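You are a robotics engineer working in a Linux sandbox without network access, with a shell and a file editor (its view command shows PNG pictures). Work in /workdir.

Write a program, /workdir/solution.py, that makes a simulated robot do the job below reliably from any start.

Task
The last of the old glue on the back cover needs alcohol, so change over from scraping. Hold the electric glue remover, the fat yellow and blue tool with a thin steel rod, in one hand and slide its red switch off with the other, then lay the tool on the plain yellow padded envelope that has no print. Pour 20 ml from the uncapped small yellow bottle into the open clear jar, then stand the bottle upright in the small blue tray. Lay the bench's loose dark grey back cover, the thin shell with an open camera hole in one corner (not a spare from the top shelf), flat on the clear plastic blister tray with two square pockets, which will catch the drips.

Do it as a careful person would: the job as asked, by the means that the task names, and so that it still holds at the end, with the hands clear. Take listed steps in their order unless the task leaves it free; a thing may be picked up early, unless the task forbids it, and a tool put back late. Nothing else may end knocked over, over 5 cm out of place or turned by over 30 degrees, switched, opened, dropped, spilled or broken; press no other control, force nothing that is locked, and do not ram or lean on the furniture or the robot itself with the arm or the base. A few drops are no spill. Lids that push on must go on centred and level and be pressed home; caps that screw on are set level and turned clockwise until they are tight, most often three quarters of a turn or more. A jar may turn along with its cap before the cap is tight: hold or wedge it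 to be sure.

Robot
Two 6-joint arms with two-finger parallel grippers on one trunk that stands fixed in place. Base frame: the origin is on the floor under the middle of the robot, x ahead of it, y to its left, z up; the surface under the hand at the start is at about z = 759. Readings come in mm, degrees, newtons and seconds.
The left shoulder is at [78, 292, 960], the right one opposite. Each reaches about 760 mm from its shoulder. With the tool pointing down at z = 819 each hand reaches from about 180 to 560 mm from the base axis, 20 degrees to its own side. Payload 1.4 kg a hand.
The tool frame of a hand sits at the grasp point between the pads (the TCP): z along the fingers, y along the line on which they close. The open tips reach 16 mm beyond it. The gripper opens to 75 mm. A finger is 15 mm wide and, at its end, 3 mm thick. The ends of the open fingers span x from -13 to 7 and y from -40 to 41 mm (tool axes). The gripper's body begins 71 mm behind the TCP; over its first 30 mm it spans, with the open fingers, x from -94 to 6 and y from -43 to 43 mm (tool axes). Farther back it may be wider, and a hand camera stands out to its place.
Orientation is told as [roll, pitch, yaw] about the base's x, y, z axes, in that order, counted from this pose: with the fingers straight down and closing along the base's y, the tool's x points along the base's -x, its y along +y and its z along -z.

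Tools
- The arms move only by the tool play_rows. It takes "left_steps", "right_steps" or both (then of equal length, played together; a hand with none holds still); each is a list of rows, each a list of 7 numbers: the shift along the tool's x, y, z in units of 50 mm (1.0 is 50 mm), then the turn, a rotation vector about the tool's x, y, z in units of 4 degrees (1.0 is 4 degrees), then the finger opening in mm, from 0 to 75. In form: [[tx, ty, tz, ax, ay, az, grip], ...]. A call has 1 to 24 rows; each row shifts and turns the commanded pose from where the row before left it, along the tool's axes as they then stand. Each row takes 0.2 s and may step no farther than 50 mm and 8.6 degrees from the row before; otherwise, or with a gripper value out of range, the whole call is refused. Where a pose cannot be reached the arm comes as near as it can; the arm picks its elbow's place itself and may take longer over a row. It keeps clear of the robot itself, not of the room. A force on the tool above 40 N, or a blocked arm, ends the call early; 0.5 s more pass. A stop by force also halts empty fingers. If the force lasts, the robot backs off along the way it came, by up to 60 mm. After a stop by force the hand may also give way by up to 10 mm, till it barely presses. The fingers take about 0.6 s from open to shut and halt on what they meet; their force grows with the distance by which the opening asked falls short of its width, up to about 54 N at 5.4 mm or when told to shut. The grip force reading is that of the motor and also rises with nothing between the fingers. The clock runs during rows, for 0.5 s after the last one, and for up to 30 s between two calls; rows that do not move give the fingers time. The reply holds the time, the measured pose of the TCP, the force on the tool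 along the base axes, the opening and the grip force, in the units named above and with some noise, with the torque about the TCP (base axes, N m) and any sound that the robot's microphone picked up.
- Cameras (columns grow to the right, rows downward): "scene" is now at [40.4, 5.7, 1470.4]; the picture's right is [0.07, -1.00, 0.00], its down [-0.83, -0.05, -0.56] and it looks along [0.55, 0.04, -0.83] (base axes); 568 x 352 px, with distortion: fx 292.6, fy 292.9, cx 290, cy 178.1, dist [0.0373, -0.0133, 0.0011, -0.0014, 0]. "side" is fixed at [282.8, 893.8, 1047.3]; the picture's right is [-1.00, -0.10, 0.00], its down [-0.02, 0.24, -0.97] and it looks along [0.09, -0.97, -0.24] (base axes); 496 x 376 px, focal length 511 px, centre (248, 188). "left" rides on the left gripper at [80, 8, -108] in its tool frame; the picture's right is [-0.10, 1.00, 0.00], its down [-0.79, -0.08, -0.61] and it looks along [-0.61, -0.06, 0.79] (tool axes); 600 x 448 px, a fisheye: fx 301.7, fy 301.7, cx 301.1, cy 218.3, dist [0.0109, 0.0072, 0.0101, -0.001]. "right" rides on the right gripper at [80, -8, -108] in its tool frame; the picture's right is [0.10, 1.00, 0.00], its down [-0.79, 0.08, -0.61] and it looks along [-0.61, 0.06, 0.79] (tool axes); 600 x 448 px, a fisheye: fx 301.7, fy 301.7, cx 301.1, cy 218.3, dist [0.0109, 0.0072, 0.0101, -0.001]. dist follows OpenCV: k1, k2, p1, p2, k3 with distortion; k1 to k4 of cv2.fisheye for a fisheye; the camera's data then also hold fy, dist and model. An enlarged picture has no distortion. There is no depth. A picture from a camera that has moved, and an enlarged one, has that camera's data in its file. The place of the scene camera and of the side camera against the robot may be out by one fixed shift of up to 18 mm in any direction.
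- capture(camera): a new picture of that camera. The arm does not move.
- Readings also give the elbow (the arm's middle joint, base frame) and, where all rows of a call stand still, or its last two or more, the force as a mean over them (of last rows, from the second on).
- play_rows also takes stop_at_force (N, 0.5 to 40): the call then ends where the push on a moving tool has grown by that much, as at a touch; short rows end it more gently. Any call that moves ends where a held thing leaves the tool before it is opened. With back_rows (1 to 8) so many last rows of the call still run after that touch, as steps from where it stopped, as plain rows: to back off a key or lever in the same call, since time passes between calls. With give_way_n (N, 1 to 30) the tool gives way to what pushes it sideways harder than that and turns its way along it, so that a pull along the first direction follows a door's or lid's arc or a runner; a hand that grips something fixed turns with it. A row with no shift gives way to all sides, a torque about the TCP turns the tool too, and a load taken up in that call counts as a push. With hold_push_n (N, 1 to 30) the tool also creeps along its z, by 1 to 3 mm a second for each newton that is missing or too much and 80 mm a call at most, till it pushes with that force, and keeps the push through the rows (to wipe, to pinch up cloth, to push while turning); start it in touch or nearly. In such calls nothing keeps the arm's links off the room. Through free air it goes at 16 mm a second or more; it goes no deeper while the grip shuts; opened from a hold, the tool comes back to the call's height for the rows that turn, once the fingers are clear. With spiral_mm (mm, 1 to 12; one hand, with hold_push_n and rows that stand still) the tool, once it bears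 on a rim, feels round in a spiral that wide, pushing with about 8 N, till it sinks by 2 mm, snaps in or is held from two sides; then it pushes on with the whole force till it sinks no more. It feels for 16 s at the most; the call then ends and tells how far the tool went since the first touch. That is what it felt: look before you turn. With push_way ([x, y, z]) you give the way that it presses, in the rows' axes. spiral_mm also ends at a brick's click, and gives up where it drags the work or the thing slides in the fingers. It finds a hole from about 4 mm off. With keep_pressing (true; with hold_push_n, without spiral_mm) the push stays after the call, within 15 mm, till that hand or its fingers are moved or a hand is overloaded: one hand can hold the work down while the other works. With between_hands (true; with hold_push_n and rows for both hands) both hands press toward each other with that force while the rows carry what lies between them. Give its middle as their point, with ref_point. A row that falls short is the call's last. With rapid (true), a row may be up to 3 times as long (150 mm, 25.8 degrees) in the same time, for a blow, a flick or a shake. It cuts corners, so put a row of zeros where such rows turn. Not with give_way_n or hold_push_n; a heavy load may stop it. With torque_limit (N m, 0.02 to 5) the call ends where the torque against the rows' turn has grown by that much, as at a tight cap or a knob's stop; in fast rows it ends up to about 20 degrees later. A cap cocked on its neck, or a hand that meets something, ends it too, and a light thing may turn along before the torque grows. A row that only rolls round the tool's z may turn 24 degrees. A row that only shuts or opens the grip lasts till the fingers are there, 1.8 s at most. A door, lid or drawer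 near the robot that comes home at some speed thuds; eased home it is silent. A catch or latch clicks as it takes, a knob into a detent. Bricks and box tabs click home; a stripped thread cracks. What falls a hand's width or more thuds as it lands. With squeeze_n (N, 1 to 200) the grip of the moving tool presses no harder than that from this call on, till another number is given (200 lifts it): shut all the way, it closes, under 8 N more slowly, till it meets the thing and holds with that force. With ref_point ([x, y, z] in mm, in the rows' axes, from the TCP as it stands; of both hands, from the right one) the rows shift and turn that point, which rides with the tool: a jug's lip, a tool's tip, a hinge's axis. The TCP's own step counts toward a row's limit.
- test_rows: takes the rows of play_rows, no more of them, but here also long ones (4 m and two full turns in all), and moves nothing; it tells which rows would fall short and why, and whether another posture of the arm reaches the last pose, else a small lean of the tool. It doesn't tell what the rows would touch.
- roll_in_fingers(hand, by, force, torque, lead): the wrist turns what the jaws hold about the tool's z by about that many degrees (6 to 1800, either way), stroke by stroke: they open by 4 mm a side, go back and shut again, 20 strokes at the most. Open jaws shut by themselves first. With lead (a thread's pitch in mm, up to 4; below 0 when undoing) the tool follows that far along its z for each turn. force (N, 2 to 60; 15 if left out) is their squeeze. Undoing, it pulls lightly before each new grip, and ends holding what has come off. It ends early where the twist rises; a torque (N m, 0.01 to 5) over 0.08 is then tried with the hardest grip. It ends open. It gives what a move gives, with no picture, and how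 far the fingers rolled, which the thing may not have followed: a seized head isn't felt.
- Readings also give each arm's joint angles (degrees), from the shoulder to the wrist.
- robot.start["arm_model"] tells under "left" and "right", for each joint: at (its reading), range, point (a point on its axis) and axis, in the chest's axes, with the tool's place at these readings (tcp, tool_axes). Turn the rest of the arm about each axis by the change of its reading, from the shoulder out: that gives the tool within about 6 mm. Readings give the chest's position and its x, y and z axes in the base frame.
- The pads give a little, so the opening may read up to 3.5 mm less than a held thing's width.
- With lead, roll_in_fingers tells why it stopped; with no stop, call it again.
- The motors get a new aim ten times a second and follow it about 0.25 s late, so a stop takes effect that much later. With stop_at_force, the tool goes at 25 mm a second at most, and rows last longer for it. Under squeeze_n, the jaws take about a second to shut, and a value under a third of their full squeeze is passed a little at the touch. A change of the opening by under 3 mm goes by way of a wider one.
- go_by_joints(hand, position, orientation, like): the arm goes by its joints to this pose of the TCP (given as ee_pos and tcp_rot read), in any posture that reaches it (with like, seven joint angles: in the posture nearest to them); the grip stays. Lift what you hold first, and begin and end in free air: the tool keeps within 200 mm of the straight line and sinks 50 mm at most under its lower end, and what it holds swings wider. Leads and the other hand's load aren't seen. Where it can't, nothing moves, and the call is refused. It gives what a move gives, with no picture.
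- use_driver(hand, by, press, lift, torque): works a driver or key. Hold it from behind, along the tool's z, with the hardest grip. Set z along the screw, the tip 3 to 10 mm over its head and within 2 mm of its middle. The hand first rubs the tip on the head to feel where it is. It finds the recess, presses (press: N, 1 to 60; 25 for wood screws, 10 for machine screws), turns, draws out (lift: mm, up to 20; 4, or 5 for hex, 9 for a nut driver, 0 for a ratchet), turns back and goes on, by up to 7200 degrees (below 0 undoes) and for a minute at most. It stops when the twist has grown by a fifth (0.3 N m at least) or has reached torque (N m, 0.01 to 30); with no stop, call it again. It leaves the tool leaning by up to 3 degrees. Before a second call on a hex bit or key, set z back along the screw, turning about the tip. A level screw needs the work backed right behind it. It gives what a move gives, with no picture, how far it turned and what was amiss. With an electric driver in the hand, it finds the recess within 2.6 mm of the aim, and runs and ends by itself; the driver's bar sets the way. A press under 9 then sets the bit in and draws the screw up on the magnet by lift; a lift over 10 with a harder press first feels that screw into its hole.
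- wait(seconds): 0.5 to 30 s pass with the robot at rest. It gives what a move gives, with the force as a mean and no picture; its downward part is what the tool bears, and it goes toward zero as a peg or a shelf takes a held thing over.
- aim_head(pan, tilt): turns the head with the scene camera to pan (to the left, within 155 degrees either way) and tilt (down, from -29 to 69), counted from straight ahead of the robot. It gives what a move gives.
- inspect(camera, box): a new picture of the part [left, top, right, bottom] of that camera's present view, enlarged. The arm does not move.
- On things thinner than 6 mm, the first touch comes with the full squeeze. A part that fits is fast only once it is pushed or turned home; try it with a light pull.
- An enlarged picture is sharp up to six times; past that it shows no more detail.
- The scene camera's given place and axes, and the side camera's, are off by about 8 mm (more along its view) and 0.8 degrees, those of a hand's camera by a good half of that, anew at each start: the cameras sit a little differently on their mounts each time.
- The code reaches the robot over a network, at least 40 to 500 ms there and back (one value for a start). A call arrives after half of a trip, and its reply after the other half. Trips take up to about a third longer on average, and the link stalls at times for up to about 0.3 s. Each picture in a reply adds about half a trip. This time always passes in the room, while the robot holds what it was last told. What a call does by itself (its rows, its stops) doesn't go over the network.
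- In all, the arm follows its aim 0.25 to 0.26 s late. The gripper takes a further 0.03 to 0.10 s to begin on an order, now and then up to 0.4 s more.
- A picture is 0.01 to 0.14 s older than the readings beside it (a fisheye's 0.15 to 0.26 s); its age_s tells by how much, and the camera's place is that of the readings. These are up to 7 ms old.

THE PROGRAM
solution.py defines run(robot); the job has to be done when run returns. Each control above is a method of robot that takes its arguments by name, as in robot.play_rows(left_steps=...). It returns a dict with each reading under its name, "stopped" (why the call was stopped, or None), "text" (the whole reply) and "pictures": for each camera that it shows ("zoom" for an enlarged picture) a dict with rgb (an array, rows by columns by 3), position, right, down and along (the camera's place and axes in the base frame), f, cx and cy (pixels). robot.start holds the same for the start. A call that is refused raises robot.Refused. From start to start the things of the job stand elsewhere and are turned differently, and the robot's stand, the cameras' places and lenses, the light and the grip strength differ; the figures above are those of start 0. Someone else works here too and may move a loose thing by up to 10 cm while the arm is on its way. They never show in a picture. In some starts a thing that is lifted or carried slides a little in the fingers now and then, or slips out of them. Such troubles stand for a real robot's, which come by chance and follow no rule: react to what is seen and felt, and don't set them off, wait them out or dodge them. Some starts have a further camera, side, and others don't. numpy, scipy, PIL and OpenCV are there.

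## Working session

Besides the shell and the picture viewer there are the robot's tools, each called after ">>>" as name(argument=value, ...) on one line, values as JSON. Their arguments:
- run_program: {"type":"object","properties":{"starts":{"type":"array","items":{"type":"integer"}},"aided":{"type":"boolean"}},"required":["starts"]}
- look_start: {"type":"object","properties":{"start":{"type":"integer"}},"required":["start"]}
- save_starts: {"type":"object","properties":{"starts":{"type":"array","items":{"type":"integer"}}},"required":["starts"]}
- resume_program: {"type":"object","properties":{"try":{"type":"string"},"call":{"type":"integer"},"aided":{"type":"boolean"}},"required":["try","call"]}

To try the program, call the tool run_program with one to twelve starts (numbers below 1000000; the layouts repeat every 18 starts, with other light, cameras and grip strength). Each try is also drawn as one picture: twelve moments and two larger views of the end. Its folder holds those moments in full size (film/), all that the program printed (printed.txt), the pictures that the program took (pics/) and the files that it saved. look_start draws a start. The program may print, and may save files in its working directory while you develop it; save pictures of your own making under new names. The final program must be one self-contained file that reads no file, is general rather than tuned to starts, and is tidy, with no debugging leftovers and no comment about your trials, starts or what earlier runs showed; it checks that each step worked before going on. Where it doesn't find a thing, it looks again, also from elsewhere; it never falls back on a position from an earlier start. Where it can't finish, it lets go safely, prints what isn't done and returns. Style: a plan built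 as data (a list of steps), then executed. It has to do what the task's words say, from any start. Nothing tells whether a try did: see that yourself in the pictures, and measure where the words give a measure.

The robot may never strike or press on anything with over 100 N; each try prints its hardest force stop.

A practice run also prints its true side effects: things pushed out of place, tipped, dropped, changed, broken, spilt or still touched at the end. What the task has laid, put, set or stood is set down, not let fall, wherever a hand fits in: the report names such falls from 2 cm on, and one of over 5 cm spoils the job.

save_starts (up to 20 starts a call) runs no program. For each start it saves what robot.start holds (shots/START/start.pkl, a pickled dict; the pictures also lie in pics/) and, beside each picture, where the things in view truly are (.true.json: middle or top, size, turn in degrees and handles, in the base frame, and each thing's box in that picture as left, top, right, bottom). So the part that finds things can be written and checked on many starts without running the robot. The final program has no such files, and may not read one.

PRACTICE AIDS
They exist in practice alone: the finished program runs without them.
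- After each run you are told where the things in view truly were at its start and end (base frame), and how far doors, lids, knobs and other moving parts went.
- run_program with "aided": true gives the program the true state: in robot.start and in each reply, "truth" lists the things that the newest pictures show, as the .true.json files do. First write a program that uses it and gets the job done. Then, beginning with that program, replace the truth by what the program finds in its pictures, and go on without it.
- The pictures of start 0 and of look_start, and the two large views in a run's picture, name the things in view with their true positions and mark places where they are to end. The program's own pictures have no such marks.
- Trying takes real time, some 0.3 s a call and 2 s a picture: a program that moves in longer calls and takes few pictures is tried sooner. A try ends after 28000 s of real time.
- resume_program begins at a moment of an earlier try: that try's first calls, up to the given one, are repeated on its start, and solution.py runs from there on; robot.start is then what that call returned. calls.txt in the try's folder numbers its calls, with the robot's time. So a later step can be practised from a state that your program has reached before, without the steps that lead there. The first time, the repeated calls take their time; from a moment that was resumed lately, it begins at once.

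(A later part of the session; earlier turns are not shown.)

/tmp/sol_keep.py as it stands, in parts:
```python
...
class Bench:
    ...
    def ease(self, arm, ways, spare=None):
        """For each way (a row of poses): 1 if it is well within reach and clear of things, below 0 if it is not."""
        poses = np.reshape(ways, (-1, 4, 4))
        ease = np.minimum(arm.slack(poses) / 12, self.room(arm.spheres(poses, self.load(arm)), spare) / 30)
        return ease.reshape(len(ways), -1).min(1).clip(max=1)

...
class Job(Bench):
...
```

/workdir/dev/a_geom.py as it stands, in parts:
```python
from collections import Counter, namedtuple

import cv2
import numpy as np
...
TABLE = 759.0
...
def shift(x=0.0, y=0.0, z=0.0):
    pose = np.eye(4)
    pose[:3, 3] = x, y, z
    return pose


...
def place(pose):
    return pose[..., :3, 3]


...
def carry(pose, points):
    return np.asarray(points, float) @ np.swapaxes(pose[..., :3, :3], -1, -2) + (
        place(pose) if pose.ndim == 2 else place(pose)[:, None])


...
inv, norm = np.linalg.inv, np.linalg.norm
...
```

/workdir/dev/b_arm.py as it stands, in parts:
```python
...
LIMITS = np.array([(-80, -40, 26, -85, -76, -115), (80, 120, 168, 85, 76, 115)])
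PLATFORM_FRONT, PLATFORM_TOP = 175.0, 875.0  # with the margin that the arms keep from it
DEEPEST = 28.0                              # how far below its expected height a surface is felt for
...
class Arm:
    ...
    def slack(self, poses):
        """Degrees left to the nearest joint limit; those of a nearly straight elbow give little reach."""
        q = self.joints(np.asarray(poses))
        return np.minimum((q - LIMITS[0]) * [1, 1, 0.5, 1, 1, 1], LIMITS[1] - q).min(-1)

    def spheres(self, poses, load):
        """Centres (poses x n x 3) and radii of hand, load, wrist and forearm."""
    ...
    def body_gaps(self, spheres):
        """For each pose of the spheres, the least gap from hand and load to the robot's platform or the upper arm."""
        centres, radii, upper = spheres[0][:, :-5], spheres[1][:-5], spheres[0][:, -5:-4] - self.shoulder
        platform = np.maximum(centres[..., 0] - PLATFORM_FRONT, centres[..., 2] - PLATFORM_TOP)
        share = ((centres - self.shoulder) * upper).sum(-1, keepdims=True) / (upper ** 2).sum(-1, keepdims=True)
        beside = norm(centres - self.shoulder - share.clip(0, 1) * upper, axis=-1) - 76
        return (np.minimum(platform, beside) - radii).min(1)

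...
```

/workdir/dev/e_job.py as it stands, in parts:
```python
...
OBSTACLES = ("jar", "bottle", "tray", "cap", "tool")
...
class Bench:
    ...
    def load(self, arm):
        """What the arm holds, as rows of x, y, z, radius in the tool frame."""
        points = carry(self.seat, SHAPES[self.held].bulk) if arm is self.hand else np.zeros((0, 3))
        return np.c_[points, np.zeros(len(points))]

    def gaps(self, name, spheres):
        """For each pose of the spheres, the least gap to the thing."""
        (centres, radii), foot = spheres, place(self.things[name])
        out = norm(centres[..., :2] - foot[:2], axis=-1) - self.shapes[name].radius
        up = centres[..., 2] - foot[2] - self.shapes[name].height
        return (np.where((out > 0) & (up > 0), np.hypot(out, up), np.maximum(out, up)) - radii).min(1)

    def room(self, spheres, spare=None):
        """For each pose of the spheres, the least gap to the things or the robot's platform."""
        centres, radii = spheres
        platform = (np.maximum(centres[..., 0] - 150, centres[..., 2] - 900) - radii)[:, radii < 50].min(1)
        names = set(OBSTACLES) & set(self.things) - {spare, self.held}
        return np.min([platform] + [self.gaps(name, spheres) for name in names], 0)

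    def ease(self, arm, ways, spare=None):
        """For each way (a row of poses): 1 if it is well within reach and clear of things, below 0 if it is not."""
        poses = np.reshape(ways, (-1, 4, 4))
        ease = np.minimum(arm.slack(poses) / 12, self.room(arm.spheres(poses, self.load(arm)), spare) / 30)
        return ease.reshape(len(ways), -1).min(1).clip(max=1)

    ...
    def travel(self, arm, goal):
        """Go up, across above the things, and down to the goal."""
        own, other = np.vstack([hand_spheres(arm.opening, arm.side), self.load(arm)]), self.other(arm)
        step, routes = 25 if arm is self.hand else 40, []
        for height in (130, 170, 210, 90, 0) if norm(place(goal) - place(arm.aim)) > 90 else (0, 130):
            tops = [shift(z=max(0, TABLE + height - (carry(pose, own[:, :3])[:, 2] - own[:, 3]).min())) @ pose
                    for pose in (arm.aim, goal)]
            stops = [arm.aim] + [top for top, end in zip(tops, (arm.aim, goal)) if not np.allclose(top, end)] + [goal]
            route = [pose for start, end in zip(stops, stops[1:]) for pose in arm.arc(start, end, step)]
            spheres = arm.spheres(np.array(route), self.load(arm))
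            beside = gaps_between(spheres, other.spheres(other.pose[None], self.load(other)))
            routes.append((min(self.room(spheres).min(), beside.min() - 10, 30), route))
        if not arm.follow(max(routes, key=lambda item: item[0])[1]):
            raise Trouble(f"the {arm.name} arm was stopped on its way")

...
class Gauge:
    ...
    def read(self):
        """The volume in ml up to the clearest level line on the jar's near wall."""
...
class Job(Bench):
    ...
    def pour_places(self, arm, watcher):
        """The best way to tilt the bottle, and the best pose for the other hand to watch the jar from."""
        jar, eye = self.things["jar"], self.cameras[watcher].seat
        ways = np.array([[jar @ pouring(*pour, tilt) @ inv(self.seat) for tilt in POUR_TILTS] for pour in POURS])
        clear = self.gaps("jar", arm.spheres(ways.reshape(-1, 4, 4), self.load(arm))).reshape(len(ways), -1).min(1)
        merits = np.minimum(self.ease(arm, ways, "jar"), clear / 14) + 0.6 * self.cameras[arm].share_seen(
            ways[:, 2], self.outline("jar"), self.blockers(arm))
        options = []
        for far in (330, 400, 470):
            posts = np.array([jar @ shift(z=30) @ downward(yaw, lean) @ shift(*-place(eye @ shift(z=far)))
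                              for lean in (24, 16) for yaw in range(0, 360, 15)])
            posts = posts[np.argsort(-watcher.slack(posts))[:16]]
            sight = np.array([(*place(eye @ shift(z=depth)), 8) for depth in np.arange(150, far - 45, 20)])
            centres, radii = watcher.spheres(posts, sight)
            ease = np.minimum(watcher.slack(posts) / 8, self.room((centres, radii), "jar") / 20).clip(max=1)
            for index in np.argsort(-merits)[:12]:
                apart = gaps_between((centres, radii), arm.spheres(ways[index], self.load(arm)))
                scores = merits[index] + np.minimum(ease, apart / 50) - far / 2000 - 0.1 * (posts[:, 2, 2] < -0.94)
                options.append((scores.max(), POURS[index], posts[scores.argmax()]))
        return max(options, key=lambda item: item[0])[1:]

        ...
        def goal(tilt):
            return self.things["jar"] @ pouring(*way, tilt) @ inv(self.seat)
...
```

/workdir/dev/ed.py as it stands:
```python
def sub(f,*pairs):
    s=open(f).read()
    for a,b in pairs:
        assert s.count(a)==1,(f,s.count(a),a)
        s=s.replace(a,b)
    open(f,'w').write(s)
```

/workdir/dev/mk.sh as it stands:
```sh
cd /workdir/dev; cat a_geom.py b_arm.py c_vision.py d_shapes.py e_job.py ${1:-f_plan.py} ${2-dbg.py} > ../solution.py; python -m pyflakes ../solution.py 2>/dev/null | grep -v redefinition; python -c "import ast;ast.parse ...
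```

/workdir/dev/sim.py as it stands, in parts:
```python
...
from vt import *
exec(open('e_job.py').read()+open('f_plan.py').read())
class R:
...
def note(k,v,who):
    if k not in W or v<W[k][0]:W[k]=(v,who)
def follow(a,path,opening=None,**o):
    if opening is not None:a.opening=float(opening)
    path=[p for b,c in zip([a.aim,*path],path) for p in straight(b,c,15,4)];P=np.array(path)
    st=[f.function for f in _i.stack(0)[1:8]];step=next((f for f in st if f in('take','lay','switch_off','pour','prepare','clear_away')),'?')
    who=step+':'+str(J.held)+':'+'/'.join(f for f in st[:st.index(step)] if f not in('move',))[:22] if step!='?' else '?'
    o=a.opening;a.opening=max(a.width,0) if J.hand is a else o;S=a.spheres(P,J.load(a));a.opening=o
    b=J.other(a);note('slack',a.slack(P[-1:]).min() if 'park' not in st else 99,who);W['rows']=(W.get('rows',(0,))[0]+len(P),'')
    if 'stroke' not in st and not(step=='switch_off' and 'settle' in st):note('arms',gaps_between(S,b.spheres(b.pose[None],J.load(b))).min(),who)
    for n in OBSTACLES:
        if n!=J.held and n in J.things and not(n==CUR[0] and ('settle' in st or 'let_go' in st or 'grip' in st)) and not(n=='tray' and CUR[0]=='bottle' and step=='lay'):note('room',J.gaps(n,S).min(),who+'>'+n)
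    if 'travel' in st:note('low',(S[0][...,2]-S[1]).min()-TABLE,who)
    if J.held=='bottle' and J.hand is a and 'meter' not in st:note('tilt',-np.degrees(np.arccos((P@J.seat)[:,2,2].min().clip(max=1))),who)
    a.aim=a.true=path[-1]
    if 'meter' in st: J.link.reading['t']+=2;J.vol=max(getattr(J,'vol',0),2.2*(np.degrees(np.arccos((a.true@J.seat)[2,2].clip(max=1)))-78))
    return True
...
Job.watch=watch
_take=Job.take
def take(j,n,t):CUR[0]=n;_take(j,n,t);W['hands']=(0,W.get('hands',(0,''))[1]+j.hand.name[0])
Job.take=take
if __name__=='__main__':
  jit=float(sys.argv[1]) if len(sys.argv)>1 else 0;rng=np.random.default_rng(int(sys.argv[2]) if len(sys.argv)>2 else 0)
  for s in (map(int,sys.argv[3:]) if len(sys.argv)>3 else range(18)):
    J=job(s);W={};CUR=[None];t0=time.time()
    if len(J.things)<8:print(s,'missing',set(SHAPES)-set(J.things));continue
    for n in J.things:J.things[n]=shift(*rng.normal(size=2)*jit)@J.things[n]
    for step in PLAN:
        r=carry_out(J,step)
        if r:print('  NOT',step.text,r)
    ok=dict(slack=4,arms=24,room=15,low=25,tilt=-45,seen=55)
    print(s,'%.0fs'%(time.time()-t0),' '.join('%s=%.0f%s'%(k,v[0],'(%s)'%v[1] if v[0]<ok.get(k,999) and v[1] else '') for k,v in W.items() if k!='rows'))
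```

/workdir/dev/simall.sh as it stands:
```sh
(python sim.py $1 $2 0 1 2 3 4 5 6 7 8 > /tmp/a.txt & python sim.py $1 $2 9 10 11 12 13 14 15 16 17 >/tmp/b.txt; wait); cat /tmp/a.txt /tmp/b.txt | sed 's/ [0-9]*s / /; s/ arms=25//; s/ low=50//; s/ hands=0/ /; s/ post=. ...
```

```bash
cd /workdir/dev; python - <<'E'
from ed import sub
sub('b_arm.py',('175.0, 875.0  #','172.0, 872.0    #'),('axis=-1) - 76','axis=-1) - 73'))
sub('e_job.py',('''    def room(self, spheres, spare=None):
        """For each pose of the spheres, the least gap to the things or the robot's platform."""
        centres, radii = spheres
        platform = (np.maximum(centres[..., 0] - 150, centres[..., 2] - 900) - radii)[:, radii < 50].min(1)
        names = set(OBSTACLES) & set(self.things) - {spare, self.held}
        return np.min([platform] + [self.gaps(name, spheres) for name in names], 0)
''','''    def room(self, arm, spheres, spare=None):
        """For each pose of the arm's spheres, the least gap to the things; one to the robot itself counts double."""
        names = set(OBSTACLES) & set(self.things) - {spare, self.held}
        return np.min([2 * arm.body_gaps(spheres)] + [self.gaps(name, spheres) for name in names], 0)
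'''),
('self.room(arm.spheres(poses, self.load(arm)), spare)','self.room(arm, arm.spheres(poses, self.load(arm)), spare)'),
('self.room((centres, radii), "jar") / 20).clip(max=1)','self.room(watcher, (centres, radii), "jar") / 20).clip(max=1)'),
('''        """Go up, across above the things, and down to the goal."""''','''        """Go up (and out, if the robot's body is near), across above the things, and down to the goal."""'''),
('''        for height in (130, 170, 210, 90, 0) if norm(place(goal) - place(arm.aim)) > 90 else (0, 130):
            tops = [shift(z=max(0, TABLE + height - (carry(pose, own[:, :3])[:, 2] - own[:, 3]).min())) @ pose
''','''        heights = (130, 170, 210, 90, 0) if norm(place(goal) - place(arm.aim)) > 90 else (0, 130)
        for out, height in product((0, 70), heights):
            tops = [shift(out, 0, max(0, TABLE + height - (carry(pose, own[:, :3])[:, 2] - own[:, 3]).min())) @ pose
'''),
('''            routes.append((min(self.room(spheres).min(), beside.min() - 10, 30), route))''',
'''            routes.append((min(self.room(arm, spheres).min(), beside.min() - 10, 30) - out / 20, route))'''))
sub('a_geom.py',('from collections import Counter, namedtuple\n','from collections import Counter, namedtuple\nfrom itertools import product\n'))
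s=open('sim.py').read()
s=s.replace("    if 'travel' in st:note('low'","    note('body',a.body_gaps(S).min(),who)\n    if 'travel' in st:note('low'").replace("ok=dict(slack=4,","ok=dict(body=8,slack=4,")
open('sim.py','w').write(s)
E
awk 'length>120{print FILENAME": "FNR}' a_geom.py b_arm.py e_job.py; time sh simall.sh 0 0
```

```text
0 slack=9 room=18 body=30 seen=78 (llr) bl=0(100 72 30 36 )
1 slack=13 room=18 body=22 seen=70 (llr) bl=0(97 52 19 38 )
2 slack=8 room=18 body=17 seen=69 (llr) bl=0(93 47 19 41 )
3 slack=7 room=17 body=17 seen=67 (lrr) bl=0(100 47 24 30 )
4 slack=8 room=18 body=36 seen=69 (llr) bl=0(93 49 19 40 )
5 slack=8 room=10(lay:None:grip/let_go>jar) body=8 seen=59 (llr) bl=0(99 60 11 29 )
6 slack=9 room=18 body=9 seen=69 (llr) bl=0(100 43 19 41 )
7 slack=9 room=10(take:None:settle>jar) body=16 seen=69 (llr) bl=0(93 49 19 41 )
8 slack=8 room=17 body=25 seen=78 (llr) bl=0(100 72 27 36 )
9 slack=8 room=18 body=23 seen=69 (llr) bl=0(96 60 13 41 )
10 slack=12 room=17 body=21 seen=69 (llr) bl=0(92 47 19 41 )
11 slack=11 room=17 body=9 seen=59 (lrr) bl=0(93 54 11 29 )
12 slack=6 room=18 body=33 seen=69 (llr) bl=0(93 47 19 41 )
13 slack=11 room=18 body=34 seen=59 (llr) bl=0(99 60 10 29 )
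14 slack=9 room=6(take:None:settle>jar) body=51 seen=69 (llr) bl=0(100 46 12 40 )
15 slack=10 room=14(take:bottle:grip>tray) body=19 seen=69 (lrr) bl=0(92 47 19 41 )
16 slack=9 room=18 body=19 seen=68 (llr) bl=0(100 47 11 41 )
17 slack=6 room=18 body=19 seen=78 (llr) bl=0(100 71 27 35 )
real	1m27.353s
user	2m41.759s
sys	0m1.350s
```

```bash
cd /workdir/dev; sh simall.sh 30 1 | sed 's/ bl=.*//' ; sh simall.sh 30 2 | sed 's/ bl=.*//'
```

```text
0 slack=11 room=9(take:None:settle>jar) body=37 seen=78 (llr)
1 slack=9 room=11(take:bottle:grip>tray) body=24 seen=70 (llr)
2 slack=11 room=-4(lay:None:grip/let_go>jar) body=17 seen=69 (llr)
3 slack=3(lay:None:let_go) room=18 body=20 seen=67 (llr)
4 slack=6 room=16 body=34 seen=69 (llr)
9 slack=3(lay:None:let_go) room=13(take:None:settle>jar) body=29 seen=69 (llr)
0 slack=4 room=15(take:None:settle>jar) body=41 seen=81 (llr)
1 slack=3(take:bottle:) room=17 body=39 seen=69 (llr)
2 slack=9 room=18 body=23 seen=69 (llr)Traceback (most recent call last):
  File "/workdir/dev/sim.py", line 67, in <module>
    r=carry_out(J,step)
  File "<string>", line 628, in carry_out
  File "/workdir/dev/sim.py", line 58, in take
    def take(j,n,t):CUR[0]=n;_take(j,n,t);W['hands']=(0,W.get('hands',(0,''))[1]+j.hand.name[0])
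                             ~~~~~^^^^^^^
  File "<string>", line 334, in take
  File "<string>", line 179, in need
  File "<string>", line 153, in survey
AttributeError: 'NoneType' object has no attribute 'view'
Traceback (most recent call last):
  File "/workdir/dev/sim.py", line 67, in <module>
    r=carry_out(J,step)
  File "<string>", line 628, in carry_out
  File "/workdir/dev/sim.py", line 58, in take
    def take(j,n,t):CUR[0]=n;_take(j,n,t);W['hands']=(0,W.get('hands',(0,''))[1]+j.hand.name[0])
                             ~~~~~^^^^^^^
  File "<string>", line 334, in take
  File "<string>", line 179, in need
  File "<string>", line 153, in survey
AttributeError: 'NoneType' object has no attribute 'view'
Traceback (most recent call last):
  File "/workdir/dev/sim.py", line 67, in <module>
    r=carry_out(J,step)
  File "<string>", line 629, in carry_out
  File "<string>", line 370, in lay
  File "<string>", line 179, in need
  File "<string>", line 153, in survey
AttributeError: 'NoneType' object has no attribute 'view'
Traceback (most recent call last):
  File "/workdir/dev/sim.py", line 67, in <module>
    r=carry_out(J,step)
  File "<string>", line 628, in carry_out
  File "/workdir/dev/sim.py", line 58, in take
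    def take(j,n,t):CUR[0]=n;_take(j,n,t);W['hands']=(0,W.get('hands',(0,''))[1]+j.hand.name[0])
                             ~~~~~^^^^^^^
  File "<string>", line 334, in take
  File "<string>", line 179, in need
  File "<string>", line 153, in survey
AttributeError: 'NoneType' object has no attribute 'view'
```

```bash
cd /workdir/dev; python - <<'E'
s=open('sim.py').read()
s=s.replace("_take=Job.take\n","""_take=Job.take
_choose=Job.choose
def choose(j,arm,goals,name):
    p=j.things[name]
    try:return _choose(j,arm,goals,name)
    except Trouble:
        j.things[name]=p;G=np.array(goals);S=arm.spheres(G,j.load(arm));e=j.ease(arm,[[g,shift(z=50)@g] for g in goals],name);k=e.argmax()
        m='noway %s %s %s slack %.0f body %.0f '%(arm.name,name,place(p)[:2].round(),arm.slack(G)[k],arm.body_gaps(S)[k])+str({n:int(j.gaps(n,S)[k]) for n in OBSTACLES if j.gaps(n,S)[k]<10 and n not in(name,j.held)})
        if m not in W:W[m]=(0,'')
        raise
Job.choose=choose
""")
open('sim.py','w').write(s)
E
sh simall.sh 30 1 | sed 's/ bl=0([0-9 ]*)//' ; sh simall.sh 30 2 | sed 's/ bl=0([0-9 ]*)//'
```

```text
0 slack=11 room=9(take:None:settle>jar) body=37 seen=78 (llr)
1 slack=9 room=11(take:bottle:grip>tray) body=24 seen=70 (llr)
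2 slack=11 room=-4(lay:None:grip/let_go>jar) body=17 seen=69 (llr)
3 slack=3(lay:None:let_go) room=18 body=20 seen=67 (llr)
4 slack=6 room=16 body=34 seen=69 (llr)
  NOT lay the back cover on the blister tray there is no clear way to the cover within reach
5 slack=13 room=10(lay:tool:lower>cap) body=28 seen=99 (lr) noway left cover [ 207. -271.] slack -6 body -40 {}=0 noway right cover [ 207. -271.] slack 7 body -42 {}=0 noway right cover [ 207. -271.] slack 4 body -40 {}=0
6 slack=10 room=18 body=-15(take:cover:grip) seen=69 (llr)
7 slack=7 room=17 body=16 seen=69 (llr)
8 slack=6 room=18 body=21 seen=78 (llr)
9 slack=3(lay:None:let_go) room=13(take:None:settle>jar) body=29 seen=69 (llr)
  NOT pour 20 ml into the jar there is no clear way to the bottle within reach
  NOT stand the bottle in the blue tray there is no clear way to the bottle within reach
10 slack=18 room=48 body=20 low=51 seen=69 (lr) noway left bottle [441. -11.] slack 10 body 143 {'jar': -6}=0
11 slack=8 room=17 body=-3(lay:tool:lower) seen=78 (lrr)
12 slack=7 room=18 body=36 seen=69 (llr)
13 slack=9 room=18 body=33 seen=59 (llr)
14 slack=7 room=1(take:tool:grip>jar) body=51 seen=69 (llr)
15 slack=8 room=11(take:bottle:grip>tray) body=15 seen=69 (lrr)
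16 slack=8 room=18 body=20 seen=69 (llr)
17 slack=9 room=18 body=24 seen=67 (llr)
0 slack=4 room=15(take:None:settle>jar) body=41 seen=81 (llr)
1 slack=3(take:bottle:) room=17 body=39 seen=69 (llr)
2 slack=9 room=18 body=23 seen=69 (llr)
  NOT slide the glue remover's switch off there is no clear way to the tool within reach
  NOT lay the glue remover on the envelope there is no clear way to the tool within reach
3 slack=4(take:bottle:) arms=66 room=18 body=22 noway right tool [602. 173.] slack -6 body 285 {}=0 seen=78 (lr)
4 slack=10 room=18 body=33 seen=69 (llr)
5 slack=10 room=17 body=10 seen=78 (lrr)
  NOT lay the glue remover on the envelope there is no clear way to the envelope within reach
6 slack=9 room=17 body=7(take:cover:grip) seen=69 (llllr) noway left envelope [258. 374.] slack 9 body -4 {}=0 noway left envelope [258. 374.] slack 7 body -6 {}=0
7 slack=9 room=17 body=49 seen=69 (llr)
8 slack=9 room=18 body=38 seen=78 (llr)
  NOT lay the back cover on the blister tray there is no clear way to the blister within reach
9 slack=5 room=9(lay:None:grip/let_go>jar) body=25 low=49 seen=69 (lrrrr) noway right blister [ 633. -294.] slack -6 body 213 {}=0 noway right blister [ 633. -294.] slack -6 body 204 {}=0 noway right blister [ 633. -294.] slack -6 body 224 {}=0
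10 slack=7 room=12(lay:None:grip/let_go>jar) body=20 seen=69 (llr)
11 slack=12 room=17 body=13 seen=59 (llr)
12 slack=7 room=17 body=28 seen=69 (llr)
13 slack=8 room=18 body=-2(take:cover:grip) seen=59 (llr)
  NOT slide the glue remover's switch off there is no clear way to the tool within reach
  NOT lay the glue remover on the envelope there is no clear way to the tool within reach
14 slack=7 arms=31 room=17 body=24 noway left tool [638. 204.] slack 18 body 193 {'jar': -10}=0 seen=70 (lr)
15 slack=8 room=15 body=14 seen=69 (llr)
16 slack=10 room=17 body=23 seen=68 (llr)
17 slack=9 room=18 body=44 seen=67 (llr)
```

```bash
cd /workdir/dev; sh mk.sh
```

```text
(no output)
```

>>> run_program(starts=[23,24,27,29,30,31])

```text
start 23: the program ran to its end; ended at 447 s after 302 calls; force stops 0; side effects: none; picture: runs/013_start23/film.png
truly, at the start (base frame, mm): electric glue remover middle [533.0, 179.0, 772.0], turned -38.0 degrees; glue remover switch middle [532.0, 179.0, 787.0], slid to 6.0 (shut 0.0, open 6.0); wide padded envelope middle [410.0, 338.0, 761.0], turned -59.0 degrees; yellow needle bottle middle [325.0, -120.0, 806.0], turned -22.0 degrees; alcohol jar middle [389.0, -3.0, 791.0], turned 6.0 degrees; screw tray middle [281.0, 7.0, 765.0], turned 104.0 degrees; phone back cover middle [256.0, -235.0, 760.0], turned 169.0 degrees; two-pocket blister tray middle [400.0, -277.0, 761.0], turned 168.0 degrees; charging cable middle [535.0, -351.0, 762.0]; replacement screen middle [608.0, -207.0, 761.0], turned -29.0 degrees; clamping rubber band middle [645.0, -295.0, 766.0]; rubber-banded phone middle [645.0, -295.0, 766.0], turned -24.0 degrees; charging board middle [602.0, -95.0, 761.0], turned -94.0 degrees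; charging plug middle [546.0, -49.0, 767.0], turned -9.0 degrees; glue tube cap middle [680.0, -430.0, 773.0], turned -90.0 degrees; needle cap middle [450.0, 450.0, 783.0], turned -90.0 degrees
truly, at the end (base frame, mm): electric glue remover middle [412.0, 336.0, 774.0], turned 31.0 degrees; wide padded envelope middle [410.0, 338.0, 760.0], turned -59.0 degrees; yellow needle bottle middle [283.0, 14.0, 809.0], turned -36.0 degrees; alcohol jar middle [394.0, 1.0, 791.0], turned 8.0 degrees; screw tray middle [281.0, 11.0, 765.0], turned 104.0 degrees; phone back cover middle [403.0, -281.0, 764.0], turned 168.0 degrees; two-pocket blister tray middle [401.0, -278.0, 761.0], turned 168.0 degrees; needle cap middle [450.0, 450.0, 783.0], turned -90.0 degrees; jar lid middle [450.0, 550.0, 765.0], turned -90.0 degrees; glue remover rod middle [478.0, 376.0, 775.0], turned to 558919.5 degrees (shut 0.0, open 360.0); charging cable middle [535.0, -351.0, 762.0]; solder reel middle [622.0, 600.0, 771.0], turned -90.0 degrees
truly, parts that move: glue remover switch slides from 0 (shut) to 6 (open) mm: 6 at the start, -0 to 6 on the way, 0 at the end; screwdriver swivel turns from 0 (shut) to 360 (open) degrees: 0 at the start, 0 to 0 on the way, 0 at the end; glue remover rod turns from 0 (shut) to 360 (open) degrees: 258784 at the start, 258784 to 558920 on the way, 558920 at the end; charging port slides from 0 (shut) to 0 (open) mm: 0 at the start, 0 to 0 on the way, 0 at the end
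104 take the fingers did not get round the bottle
ml 19.7 calls 302

start 24: the program ran to its end; ended at 433 s after 302 calls; force stops 0; side effects: none; picture: runs/013_start24/film.png
truly, at the start (base frame, mm): electric glue remover middle [533.0, 229.0, 772.0], turned -38.0 degrees; glue remover switch middle [532.0, 229.0, 787.0], slid to 6.0 (shut 0.0, open 6.0); wide padded envelope middle [271.0, 395.0, 761.0], turned 140.0 degrees; yellow needle bottle middle [411.0, 56.0, 806.0], turned -106.0 degrees; alcohol jar middle [381.0, 168.0, 791.0], turned -165.0 degrees; screw tray middle [276.0, 153.0, 765.0], turned 55.0 degrees; phone back cover middle [264.0, -231.0, 760.0], turned -29.0 degrees; two-pocket blister tray middle [405.0, -169.0, 763.0], turned 166.0 degrees; charging cable middle [535.0, -299.0, 764.0]; clamping rubber band middle [645.0, -245.0, 766.0]; rubber-banded phone middle [645.0, -245.0, 766.0], turned -24.0 degrees; replacement screen middle [608.0, -157.0, 761.0], turned -29.0 degrees; glue tube cap middle [680.0, -380.0, 773.0], turned -90.0 degrees; charging board middle [602.0, -45.0, 761.0], turned -94.0 degrees; charging plug middle [546.0, 1.0, 767.0], turned -9.0 degrees; glue tube middle [690.0, -117.0, 772.0], turned -66.0 degrees
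truly, at the end (base frame, mm): electric glue remover middle [268.0, 389.0, 774.0], turned 65.0 degrees; wide padded envelope middle [271.0, 395.0, 760.0], turned 140.0 degrees; yellow needle bottle middle [271.0, 157.0, 809.0], turned -89.0 degrees; alcohol jar middle [381.0, 168.0, 791.0], turned -165.0 degrees; screw tray middle [278.0, 156.0, 765.0], turned 55.0 degrees; phone back cover middle [401.0, -176.0, 766.0], turned -14.0 degrees; two-pocket blister tray middle [408.0, -166.0, 762.0], turned 168.0 degrees; glue remover rod middle [301.0, 459.0, 775.0], turned to 584391.3 degrees (shut 0.0, open 360.0); needle cap middle [450.0, 500.0, 783.0], turned -90.0 degrees; jar lid middle [450.0, 600.0, 765.0], turned -90.0 degrees; charging cable middle [535.0, -299.0, 764.0]; microfibre cloth middle [598.0, -655.0, 761.0]
truly, parts that move: glue remover switch slides from 0 (shut) to 6 (open) mm: 6 at the start, 0 to 6 on the way, 0 at the end; screwdriver swivel turns from 0 (shut) to 360 (open) degrees: 0 at the start, 0 to 0 on the way, 0 at the end; glue remover rod turns from 0 (shut) to 360 (open) degrees: 253823 at the start, 253823 to 584391 on the way, 584391 at the end; charging port slides from 0 (shut) to 0 (open) mm: 0 at the start, 0 to 0 on the way, 0 at the end
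ml 19.0 calls 302

start 27: the program ran to its end; ended at 502 s after 310 calls; force stops 0; side effects: none; picture: runs/013_start27/film.png
truly, at the start (base frame, mm): electric glue remover middle [683.0, 78.0, 772.0], turned -38.0 degrees; wide padded envelope middle [460.0, 213.0, 761.0], turned -100.0 degrees; yellow needle bottle middle [502.0, -18.0, 806.0], turned 50.0 degrees; alcohol jar middle [445.0, 62.0, 791.0], turned 2.0 degrees; screw tray middle [408.0, -36.0, 765.0], turned -106.0 degrees; phone back cover middle [414.0, -352.0, 760.0], turned -43.0 degrees; two-pocket blister tray middle [579.0, -328.0, 761.0], turned -6.0 degrees; needle cap middle [600.0, 350.0, 783.0], turned -90.0 degrees; jar lid middle [600.0, 450.0, 765.0], turned -90.0 degrees
truly, at the end (base frame, mm): electric glue remover middle [458.0, 212.0, 774.0], turned -10.0 degrees; wide padded envelope middle [460.0, 213.0, 760.0], turned -100.0 degrees; yellow needle bottle middle [401.0, -36.0, 809.0], turned 66.0 degrees; alcohol jar middle [445.0, 62.0, 791.0], turned 2.0 degrees; screw tray middle [406.0, -35.0, 765.0], turned -107.0 degrees; phone back cover middle [578.0, -332.0, 766.0], turned 173.0 degrees; two-pocket blister tray middle [579.0, -328.0, 761.0], turned -6.0 degrees; jar lid middle [600.0, 450.0, 765.0], turned -90.0 degrees; needle cap middle [600.0, 350.0, 783.0], turned -90.0 degrees; glue remover rod middle [534.0, 199.0, 775.0], turned to 640927.0 degrees (shut 0.0, open 360.0)
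truly, parts that move: glue remover switch slides from 0 (shut) to 6 (open) mm: 6 at the start, -0 to 6 on the way, 0 at the end; glue remover rod turns from 0 (shut) to 360 (open) degrees: 266225 at the start, 266225 to 640927 on the way, 640927 at the end; screwdriver swivel turns from 0 (shut) to 360 (open) degrees: 0 at the start, 0 to 0 on the way, 0 at the end; charging port slides from 0 (shut) to 0 (open) mm: -0 at the start, -0 to -0 on the way, -0 at the end
ml 18.9 calls 310

start 29: the program ran to its end; ended at 448 s after 304 calls; force stops 0; side effects: none; picture: runs/013_start29/film.png
truly, at the start (base frame, mm): electric glue remover middle [533.0, 179.0, 772.0], turned -38.0 degrees; glue remover switch middle [532.0, 179.0, 787.0], slid to 6.0 (shut 0.0, open 6.0); wide padded envelope middle [317.0, 347.0, 761.0], turned -63.0 degrees; yellow needle bottle middle [362.0, 11.0, 806.0], turned -30.0 degrees; alcohol jar middle [326.0, 113.0, 791.0], turned 67.0 degrees; screw tray middle [263.0, -18.0, 765.0], turned 91.0 degrees; phone back cover middle [230.0, -274.0, 760.0], turned 7.0 degrees; two-pocket blister tray middle [403.0, -266.0, 761.0], turned -8.0 degrees; charging cable middle [535.0, -351.0, 762.0]; replacement screen middle [608.0, -207.0, 761.0], turned -29.0 degrees; clamping rubber band middle [645.0, -295.0, 766.0]; rubber-banded phone middle [645.0, -295.0, 766.0], turned -24.0 degrees; charging board middle [602.0, -95.0, 761.0], turned -94.0 degrees; charging plug middle [546.0, -49.0, 767.0], turned -9.0 degrees; glue tube cap middle [680.0, -430.0, 773.0], turned -90.0 degrees; needle cap middle [450.0, 450.0, 783.0], turned -90.0 degrees
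truly, at the end (base frame, mm): electric glue remover middle [315.0, 341.0, 774.0], turned 41.0 degrees; wide padded envelope middle [319.0, 346.0, 760.0], turned -63.0 degrees; yellow needle bottle middle [262.0, -18.0, 809.0], turned -6.0 degrees; alcohol jar middle [326.0, 113.0, 791.0], turned 67.0 degrees; screw tray middle [262.0, -17.0, 765.0], turned 91.0 degrees; phone back cover middle [395.0, -269.0, 764.0], turned 171.0 degrees; two-pocket blister tray middle [396.0, -267.0, 761.0], turned -8.0 degrees; glue remover rod middle [373.0, 392.0, 775.0], turned to 613162.9 degrees (shut 0.0, open 360.0); needle cap middle [450.0, 450.0, 783.0], turned -90.0 degrees; jar lid middle [450.0, 550.0, 765.0], turned -90.0 degrees; charging cable middle [535.0, -351.0, 762.0]; solder reel middle [622.0, 600.0, 771.0], turned -90.0 degrees
truly, parts that move: glue remover switch slides from 0 (shut) to 6 (open) mm: 6 at the start, -0 to 6 on the way, 0 at the end; screwdriver swivel turns from 0 (shut) to 360 (open) degrees: 0 at the start, 0 to 0 on the way, 0 at the end; glue remover rod turns from 0 (shut) to 360 (open) degrees: 263637 at the start, 263637 to 613163 on the way, 613163 at the end; charging port slides from 0 (shut) to 0 (open) mm: -0 at the start, -0 to -0 on the way, -0 at the end
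ml 19.2 calls 304

start 30: the program ran to its end; ended at 540 s after 327 calls; force stops 0; side effects: none; picture: runs/013_start30/film.png
truly, at the start (base frame, mm): electric glue remover middle [633.0, 179.0, 772.0], turned -38.0 degrees; wide padded envelope middle [359.0, 306.0, 761.0], turned 158.0 degrees; yellow needle bottle middle [417.0, -98.0, 806.0], turned -81.0 degrees; alcohol jar middle [462.0, 87.0, 791.0], turned 127.0 degrees; screw tray middle [362.0, 70.0, 765.0], turned 125.0 degrees; phone back cover middle [336.0, -330.0, 760.0], turned 157.0 degrees; two-pocket blister tray middle [511.0, -265.0, 761.0], turned 176.0 degrees; charging cable middle [636.0, -352.0, 762.0]; replacement screen middle [708.0, -207.0, 761.0], turned -29.0 degrees; clamping rubber band middle [745.0, -295.0, 766.0]; rubber-banded phone middle [745.0, -295.0, 766.0], turned -24.0 degrees; charging plug middle [646.0, -49.0, 767.0], turned -9.0 degrees; needle cap middle [550.0, 450.0, 783.0], turned -90.0 degrees; jar lid middle [550.0, 550.0, 765.0], turned -90.0 degrees; glue tube cap middle [780.0, -430.0, 773.0], turned -90.0 degrees; glue tube middle [790.0, -167.0, 772.0], turned -66.0 degrees
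truly, at the end (base frame, mm): electric glue remover middle [359.0, 302.0, 774.0], turned 68.0 degrees; wide padded envelope middle [359.0, 306.0, 760.0], turned 158.0 degrees; yellow needle bottle middle [363.0, 66.0, 809.0], turned -53.0 degrees; alcohol jar middle [462.0, 87.0, 791.0], turned 127.0 degrees; screw tray middle [363.0, 71.0, 765.0], turned 124.0 degrees; phone back cover middle [514.0, -264.0, 764.0], turned -4.0 degrees; two-pocket blister tray middle [511.0, -265.0, 761.0], turned 176.0 degrees; glue remover rod middle [388.0, 373.0, 775.0], turned to 681932.3 degrees (shut 0.0, open 360.0); needle cap middle [550.0, 450.0, 783.0], turned -90.0 degrees; jar lid middle [550.0, 550.0, 765.0], turned -90.0 degrees; charging cable middle [636.0, -352.0, 762.0]
truly, parts that move: glue remover switch slides from 0 (shut) to 6 (open) mm: 6 at the start, -0 to 6 on the way, 0 at the end; screwdriver swivel turns from 0 (shut) to 360 (open) degrees: 0 at the start, 0 to 0 on the way, 0 at the end; glue remover rod turns from 0 (shut) to 360 (open) degrees: 277117 at the start, 277117 to 681932 on the way, 681932 at the end; charging port slides from 0 (shut) to 0 (open) mm: -0 at the start, -0 to -0 on the way, -0 at the end; top pedestal drawer slides from 0 (shut) to 455 (open) mm: 0 at the start, 0 to 0 on the way, 0 at the end
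ml 19.5 calls 327

start 31: the program ran to its end; ended at 451 s after 317 calls; force stops 0; side effects: none; picture: runs/013_start31/film.png
truly, at the start (base frame, mm): electric glue remover middle [583.0, 229.0, 772.0], turned -38.0 degrees; glue remover switch middle [582.0, 229.0, 787.0], slid to 6.0 (shut 0.0, open 6.0); wide padded envelope middle [318.0, 362.0, 761.0], turned 176.0 degrees; yellow needle bottle middle [400.0, -7.0, 806.0], turned 149.0 degrees; alcohol jar middle [477.0, 115.0, 791.0], turned 137.0 degrees; screw tray middle [271.0, 155.0, 765.0], turned -2.0 degrees; phone back cover middle [298.0, -119.0, 760.0], turned 103.0 degrees; two-pocket blister tray middle [470.0, -223.0, 761.0], turned -159.0 degrees; charging cable middle [587.0, -303.0, 763.0]; replacement screen middle [658.0, -157.0, 761.0], turned -29.0 degrees; clamping rubber band middle [695.0, -245.0, 766.0]; rubber-banded phone middle [695.0, -245.0, 766.0], turned -24.0 degrees; glue tube cap middle [730.0, -380.0, 773.0], turned -90.0 degrees; charging board middle [652.0, -45.0, 761.0], turned -94.0 degrees; charging plug middle [596.0, 1.0, 767.0], turned -9.0 degrees; glue tube middle [740.0, -117.0, 772.0], turned -66.0 degrees
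truly, at the end (base frame, mm): electric glue remover middle [319.0, 357.0, 774.0], turned 86.0 degrees; glue remover switch middle [319.0, 350.0, 789.0], slid to 0.0 (shut 0.0, open 6.0); wide padded envelope middle [318.0, 362.0, 760.0], turned 176.0 degrees; yellow needle bottle middle [264.0, 152.0, 809.0], turned -30.0 degrees; alcohol jar middle [477.0, 115.0, 791.0], turned 137.0 degrees; screw tray middle [271.0, 155.0, 765.0], turned -2.0 degrees; phone back cover middle [466.0, -219.0, 767.0], turned 21.0 degrees; two-pocket blister tray middle [468.0, -222.0, 761.0], turned -159.0 degrees; glue remover rod middle [324.0, 434.0, 775.0], turned to 603403.3 degrees (shut 0.0, open 360.0); needle cap middle [500.0, 500.0, 783.0], turned -90.0 degrees; jar lid middle [500.0, 600.0, 765.0], turned -90.0 degrees; charging cable middle [586.0, -303.0, 763.0]
truly, parts that move: glue remover switch slides from 0 (shut) to 6 (open) mm: 6 at the start, -0 to 6 on the way, 0 at the end; screwdriver swivel turns from 0 (shut) to 360 (open) degrees: 0 at the start, 0 to 0 on the way, 0 at the end; glue remover rod turns from 0 (shut) to 360 (open) degrees: 254147 at the start, 254147 to 603403 on the way, 603403 at the end; charging port slides from 0 (shut) to 0 (open) mm: -0 at the start, -0 to -0 on the way, -0 at the end
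ml 19.2 calls 317
```

```bash
cd /workdir/dev; grep -E "^(9[0-9]|10[0-9]|11[0-2]) " ../runs/013_start23/log.txt | cut -c1-190; for s in 24 27; do grep gauge ../runs/013_start$s/log.txt | tail -12 | awk '{printf "%s/%s/%s ",$3,$9,$11}'; echo; done; python - <<'E'
import json,glob
for t in json.load(open(sorted(glob.glob('/workdir/shots/0/pics/*scene*.true.json'))[0]))['things']:
    if 'jar' in t['name'] or 'bottle' in t['name']:print(t)
E
```

```text
91    mv l travel 20 at [334.3  -8.4 904.2] lag [0.1 1.  2.2] [-0.4  0.3  0.7] F [-0.5, 2.1, 1.1] w 75.3 0.0 t 167.7
92 see bottle spot 0.78 [ 318.9 -134.5  755.5] tilt [-2.3 -0.1] yaw 4.0 ('d', [-39.6, -17.8, -3.5])
92 >> park ['right'] cpu 112 wall 448
92 >> look ['left', 'bottle', ''] cpu 112 wall 448
94    mv l travel 23 at [272.  -20.6 899.9] lag [-0.5  0.2  0.5] [ 0.3 -0.7 -0.4] F [-4.1, 2.5, 0.1] w 75.3 0.1 t 180.6
95 see bottle spot 0.97 [ 324.8 -128.3  765.1] tilt [-1.7  2. ] yaw 4.8 ('d', [11.8, 6.4, 8.7])
96    mv l settle 5 at [ 317.3 -112.2  886.1] lag [1.  1.1 2. ] [-0.  -0.8  0. ] F [-6.2, 4.9, -0.2] w 75.3 0.1 t 184.1
97    mv l settle 1 at [ 320.4 -121.8  882.7] lag [1.  1.6 1.5] [-0.  -0.7  0.2] F [-6.4, 4.8, -0.3] w 75.3 0.0 t 184.9
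98 see bottle spot 0.85 [ 321.6 -125.1  758.3] tilt [ 0.1 -0.1] yaw 4.4 ('d', [0.9, -1.7, -1.5])
99    mv l settle 2 at [ 324.1 -127.7  855.6] lag [ 3.5 -1.3  7.1] [-0.5 -0.8  0.1] F [-1.5, 1.0, 2.5] w 75.3 0.0 t 186.8
100    mv l settle 1 at [ 322.  -125.9  846.5] lag [ 3.5 -1.7  6.4] [-0.8 -0.8  0.1] F [3.9, -2.4, 1.7] w 75.3 0.2 t 187.6
101 see bottle spot 0.82 [ 322.5 -126.3  759.3] tilt [-0.3  0.3] yaw 5.1 ('d', [0.7, -1.1, 1.0])
102    mv l settle 1 at [ 321.7 -125.7  842.3] lag [ 3.2 -1.6  6.8] [-0.8 -0.5 -0. ] F [-0.1, 1.3, 1.3] w 75.3 0.0 t 189.1
103    mv l settle 4 at [ 322.6 -126.7  834.5] lag [ 3.7 -2.4 26. ] [-0.9 -0.1  0.5] F [-2.9, 2.1, 8.4] w 75.3 0.0 t 190.5
104    mv l take 4 at [ 318.1 -122.7  872.1] lag [-0.8  1.6 -6.4] [0.3 0.8 0.3] F [-0.9, 0.7, -1.2] w 75.3 0.1 t 191.9
104 !! take Trouble('the fingers did not get round the bottle')
104 >> take ['bottle', 'tray'] cpu 116 wall 480
104 >> approach ['bottle', 'tray'] cpu 116 wall 480
104 >> park ['left'] cpu 116 wall 481
105    mv l travel 17 at [263.  468.5 984.7] lag [ 3.  -1.5 -0.3] [-0.5 -0.2  0.1] F [4.2, 1.5, 1.5] w 75.3 0.0 t 196.5
105 >> look ['right', 'bottle', ''] cpu 116 wall 485
106    mv r travel 9 at [ 281.1 -239.5  905.4] lag [ 1.4 -0.5  3.1] [-0.3 -0.7  0.4] F [0.4, -0.2, 2.4] w 75.0 0.1 t 199.1
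107 see bottle spot 0.97 [ 322.9 -117.7  757.2] tilt [-3.  -1.4] yaw 5.3 ('d', [0.9, 8.2, -2.1])
108    mv r settle 5 at [ 308.5 -133.8  877.8] lag [-1.7 -1.2  2.6] [-0.3 -0.1  0. ] F [-4.8, -1.2, 0.6] w 75.0 0.0 t 202.6
109    mv r settle 1 at [ 314.5 -122.   874. ] lag [-1.4 -0.6  1. ] [-0.2  0.   0.1] F [-6.9, -2.2, 0.7] w 75.0 0.0 t 203.3
110 see bottle spot 0.85 [ 320.2 -113.7  751.3] tilt [ 0.1 -0.6] yaw 4.9 ('d', [5.3, 7.6, -1.0])
111    mv r settle 2 at [ 322.9 -114.6  844.9] lag [1.6 0.5 3.2] [-0.3 -0.8  0.3] F [-1.6, -1.6, 1.5] w 75.0 0.0 t 205.3
112    mv r settle 1 at [ 321.9 -114.3  839.5] lag [2.8 1.2 2.9] [-0.1 -0.7  0.2] F [0.4, -0.5, 1.5] w 75.0 0.0 t 206.1
7.27/86.4/270.6 10.02/86.4/272.1 11.29/86.4/273.4 10.92/86.3/274.8 10.84/87.2/275.9 13.25/88.9/277.0 16.35/88.8/278.4 17.55/88.8/279.8 18.38/88.8/281.2 19.22/88.8/282.5 19.85/88.8/283.9 19.03/75.1/287.9 
10.05/84.6/300.2 10.80/84.6/301.9 11.33/86.0/303.0 12.25/87.0/304.1 13.19/87.0/305.6 13.74/88.4/306.8 16.10/88.9/307.9 17.63/88.9/309.4 18.93/88.9/310.9 19.46/88.9/312.4 20.01/88.9/314.0 18.91/75.7/318.1 
{'name': 'yellow needle bottle', 'centre': [477.0, 3.0, 806.0], 'size': [36.0, 36.0, 95.0], 'yaw': 17.0, 'tilt': 0, 'foot_top_z': [759.0, 854.0], 'box': [287, 170, 300, 197]}
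{'name': 'alcohol jar', 'centre': [481.0, 126.0, 791.0], 'size': [60.0, 60.0, 64.0], 'yaw': -105.0, 'tilt': 0, 'foot_top_z': [759.0, 823.0], 'box': [237, 168, 261, 198]}
```

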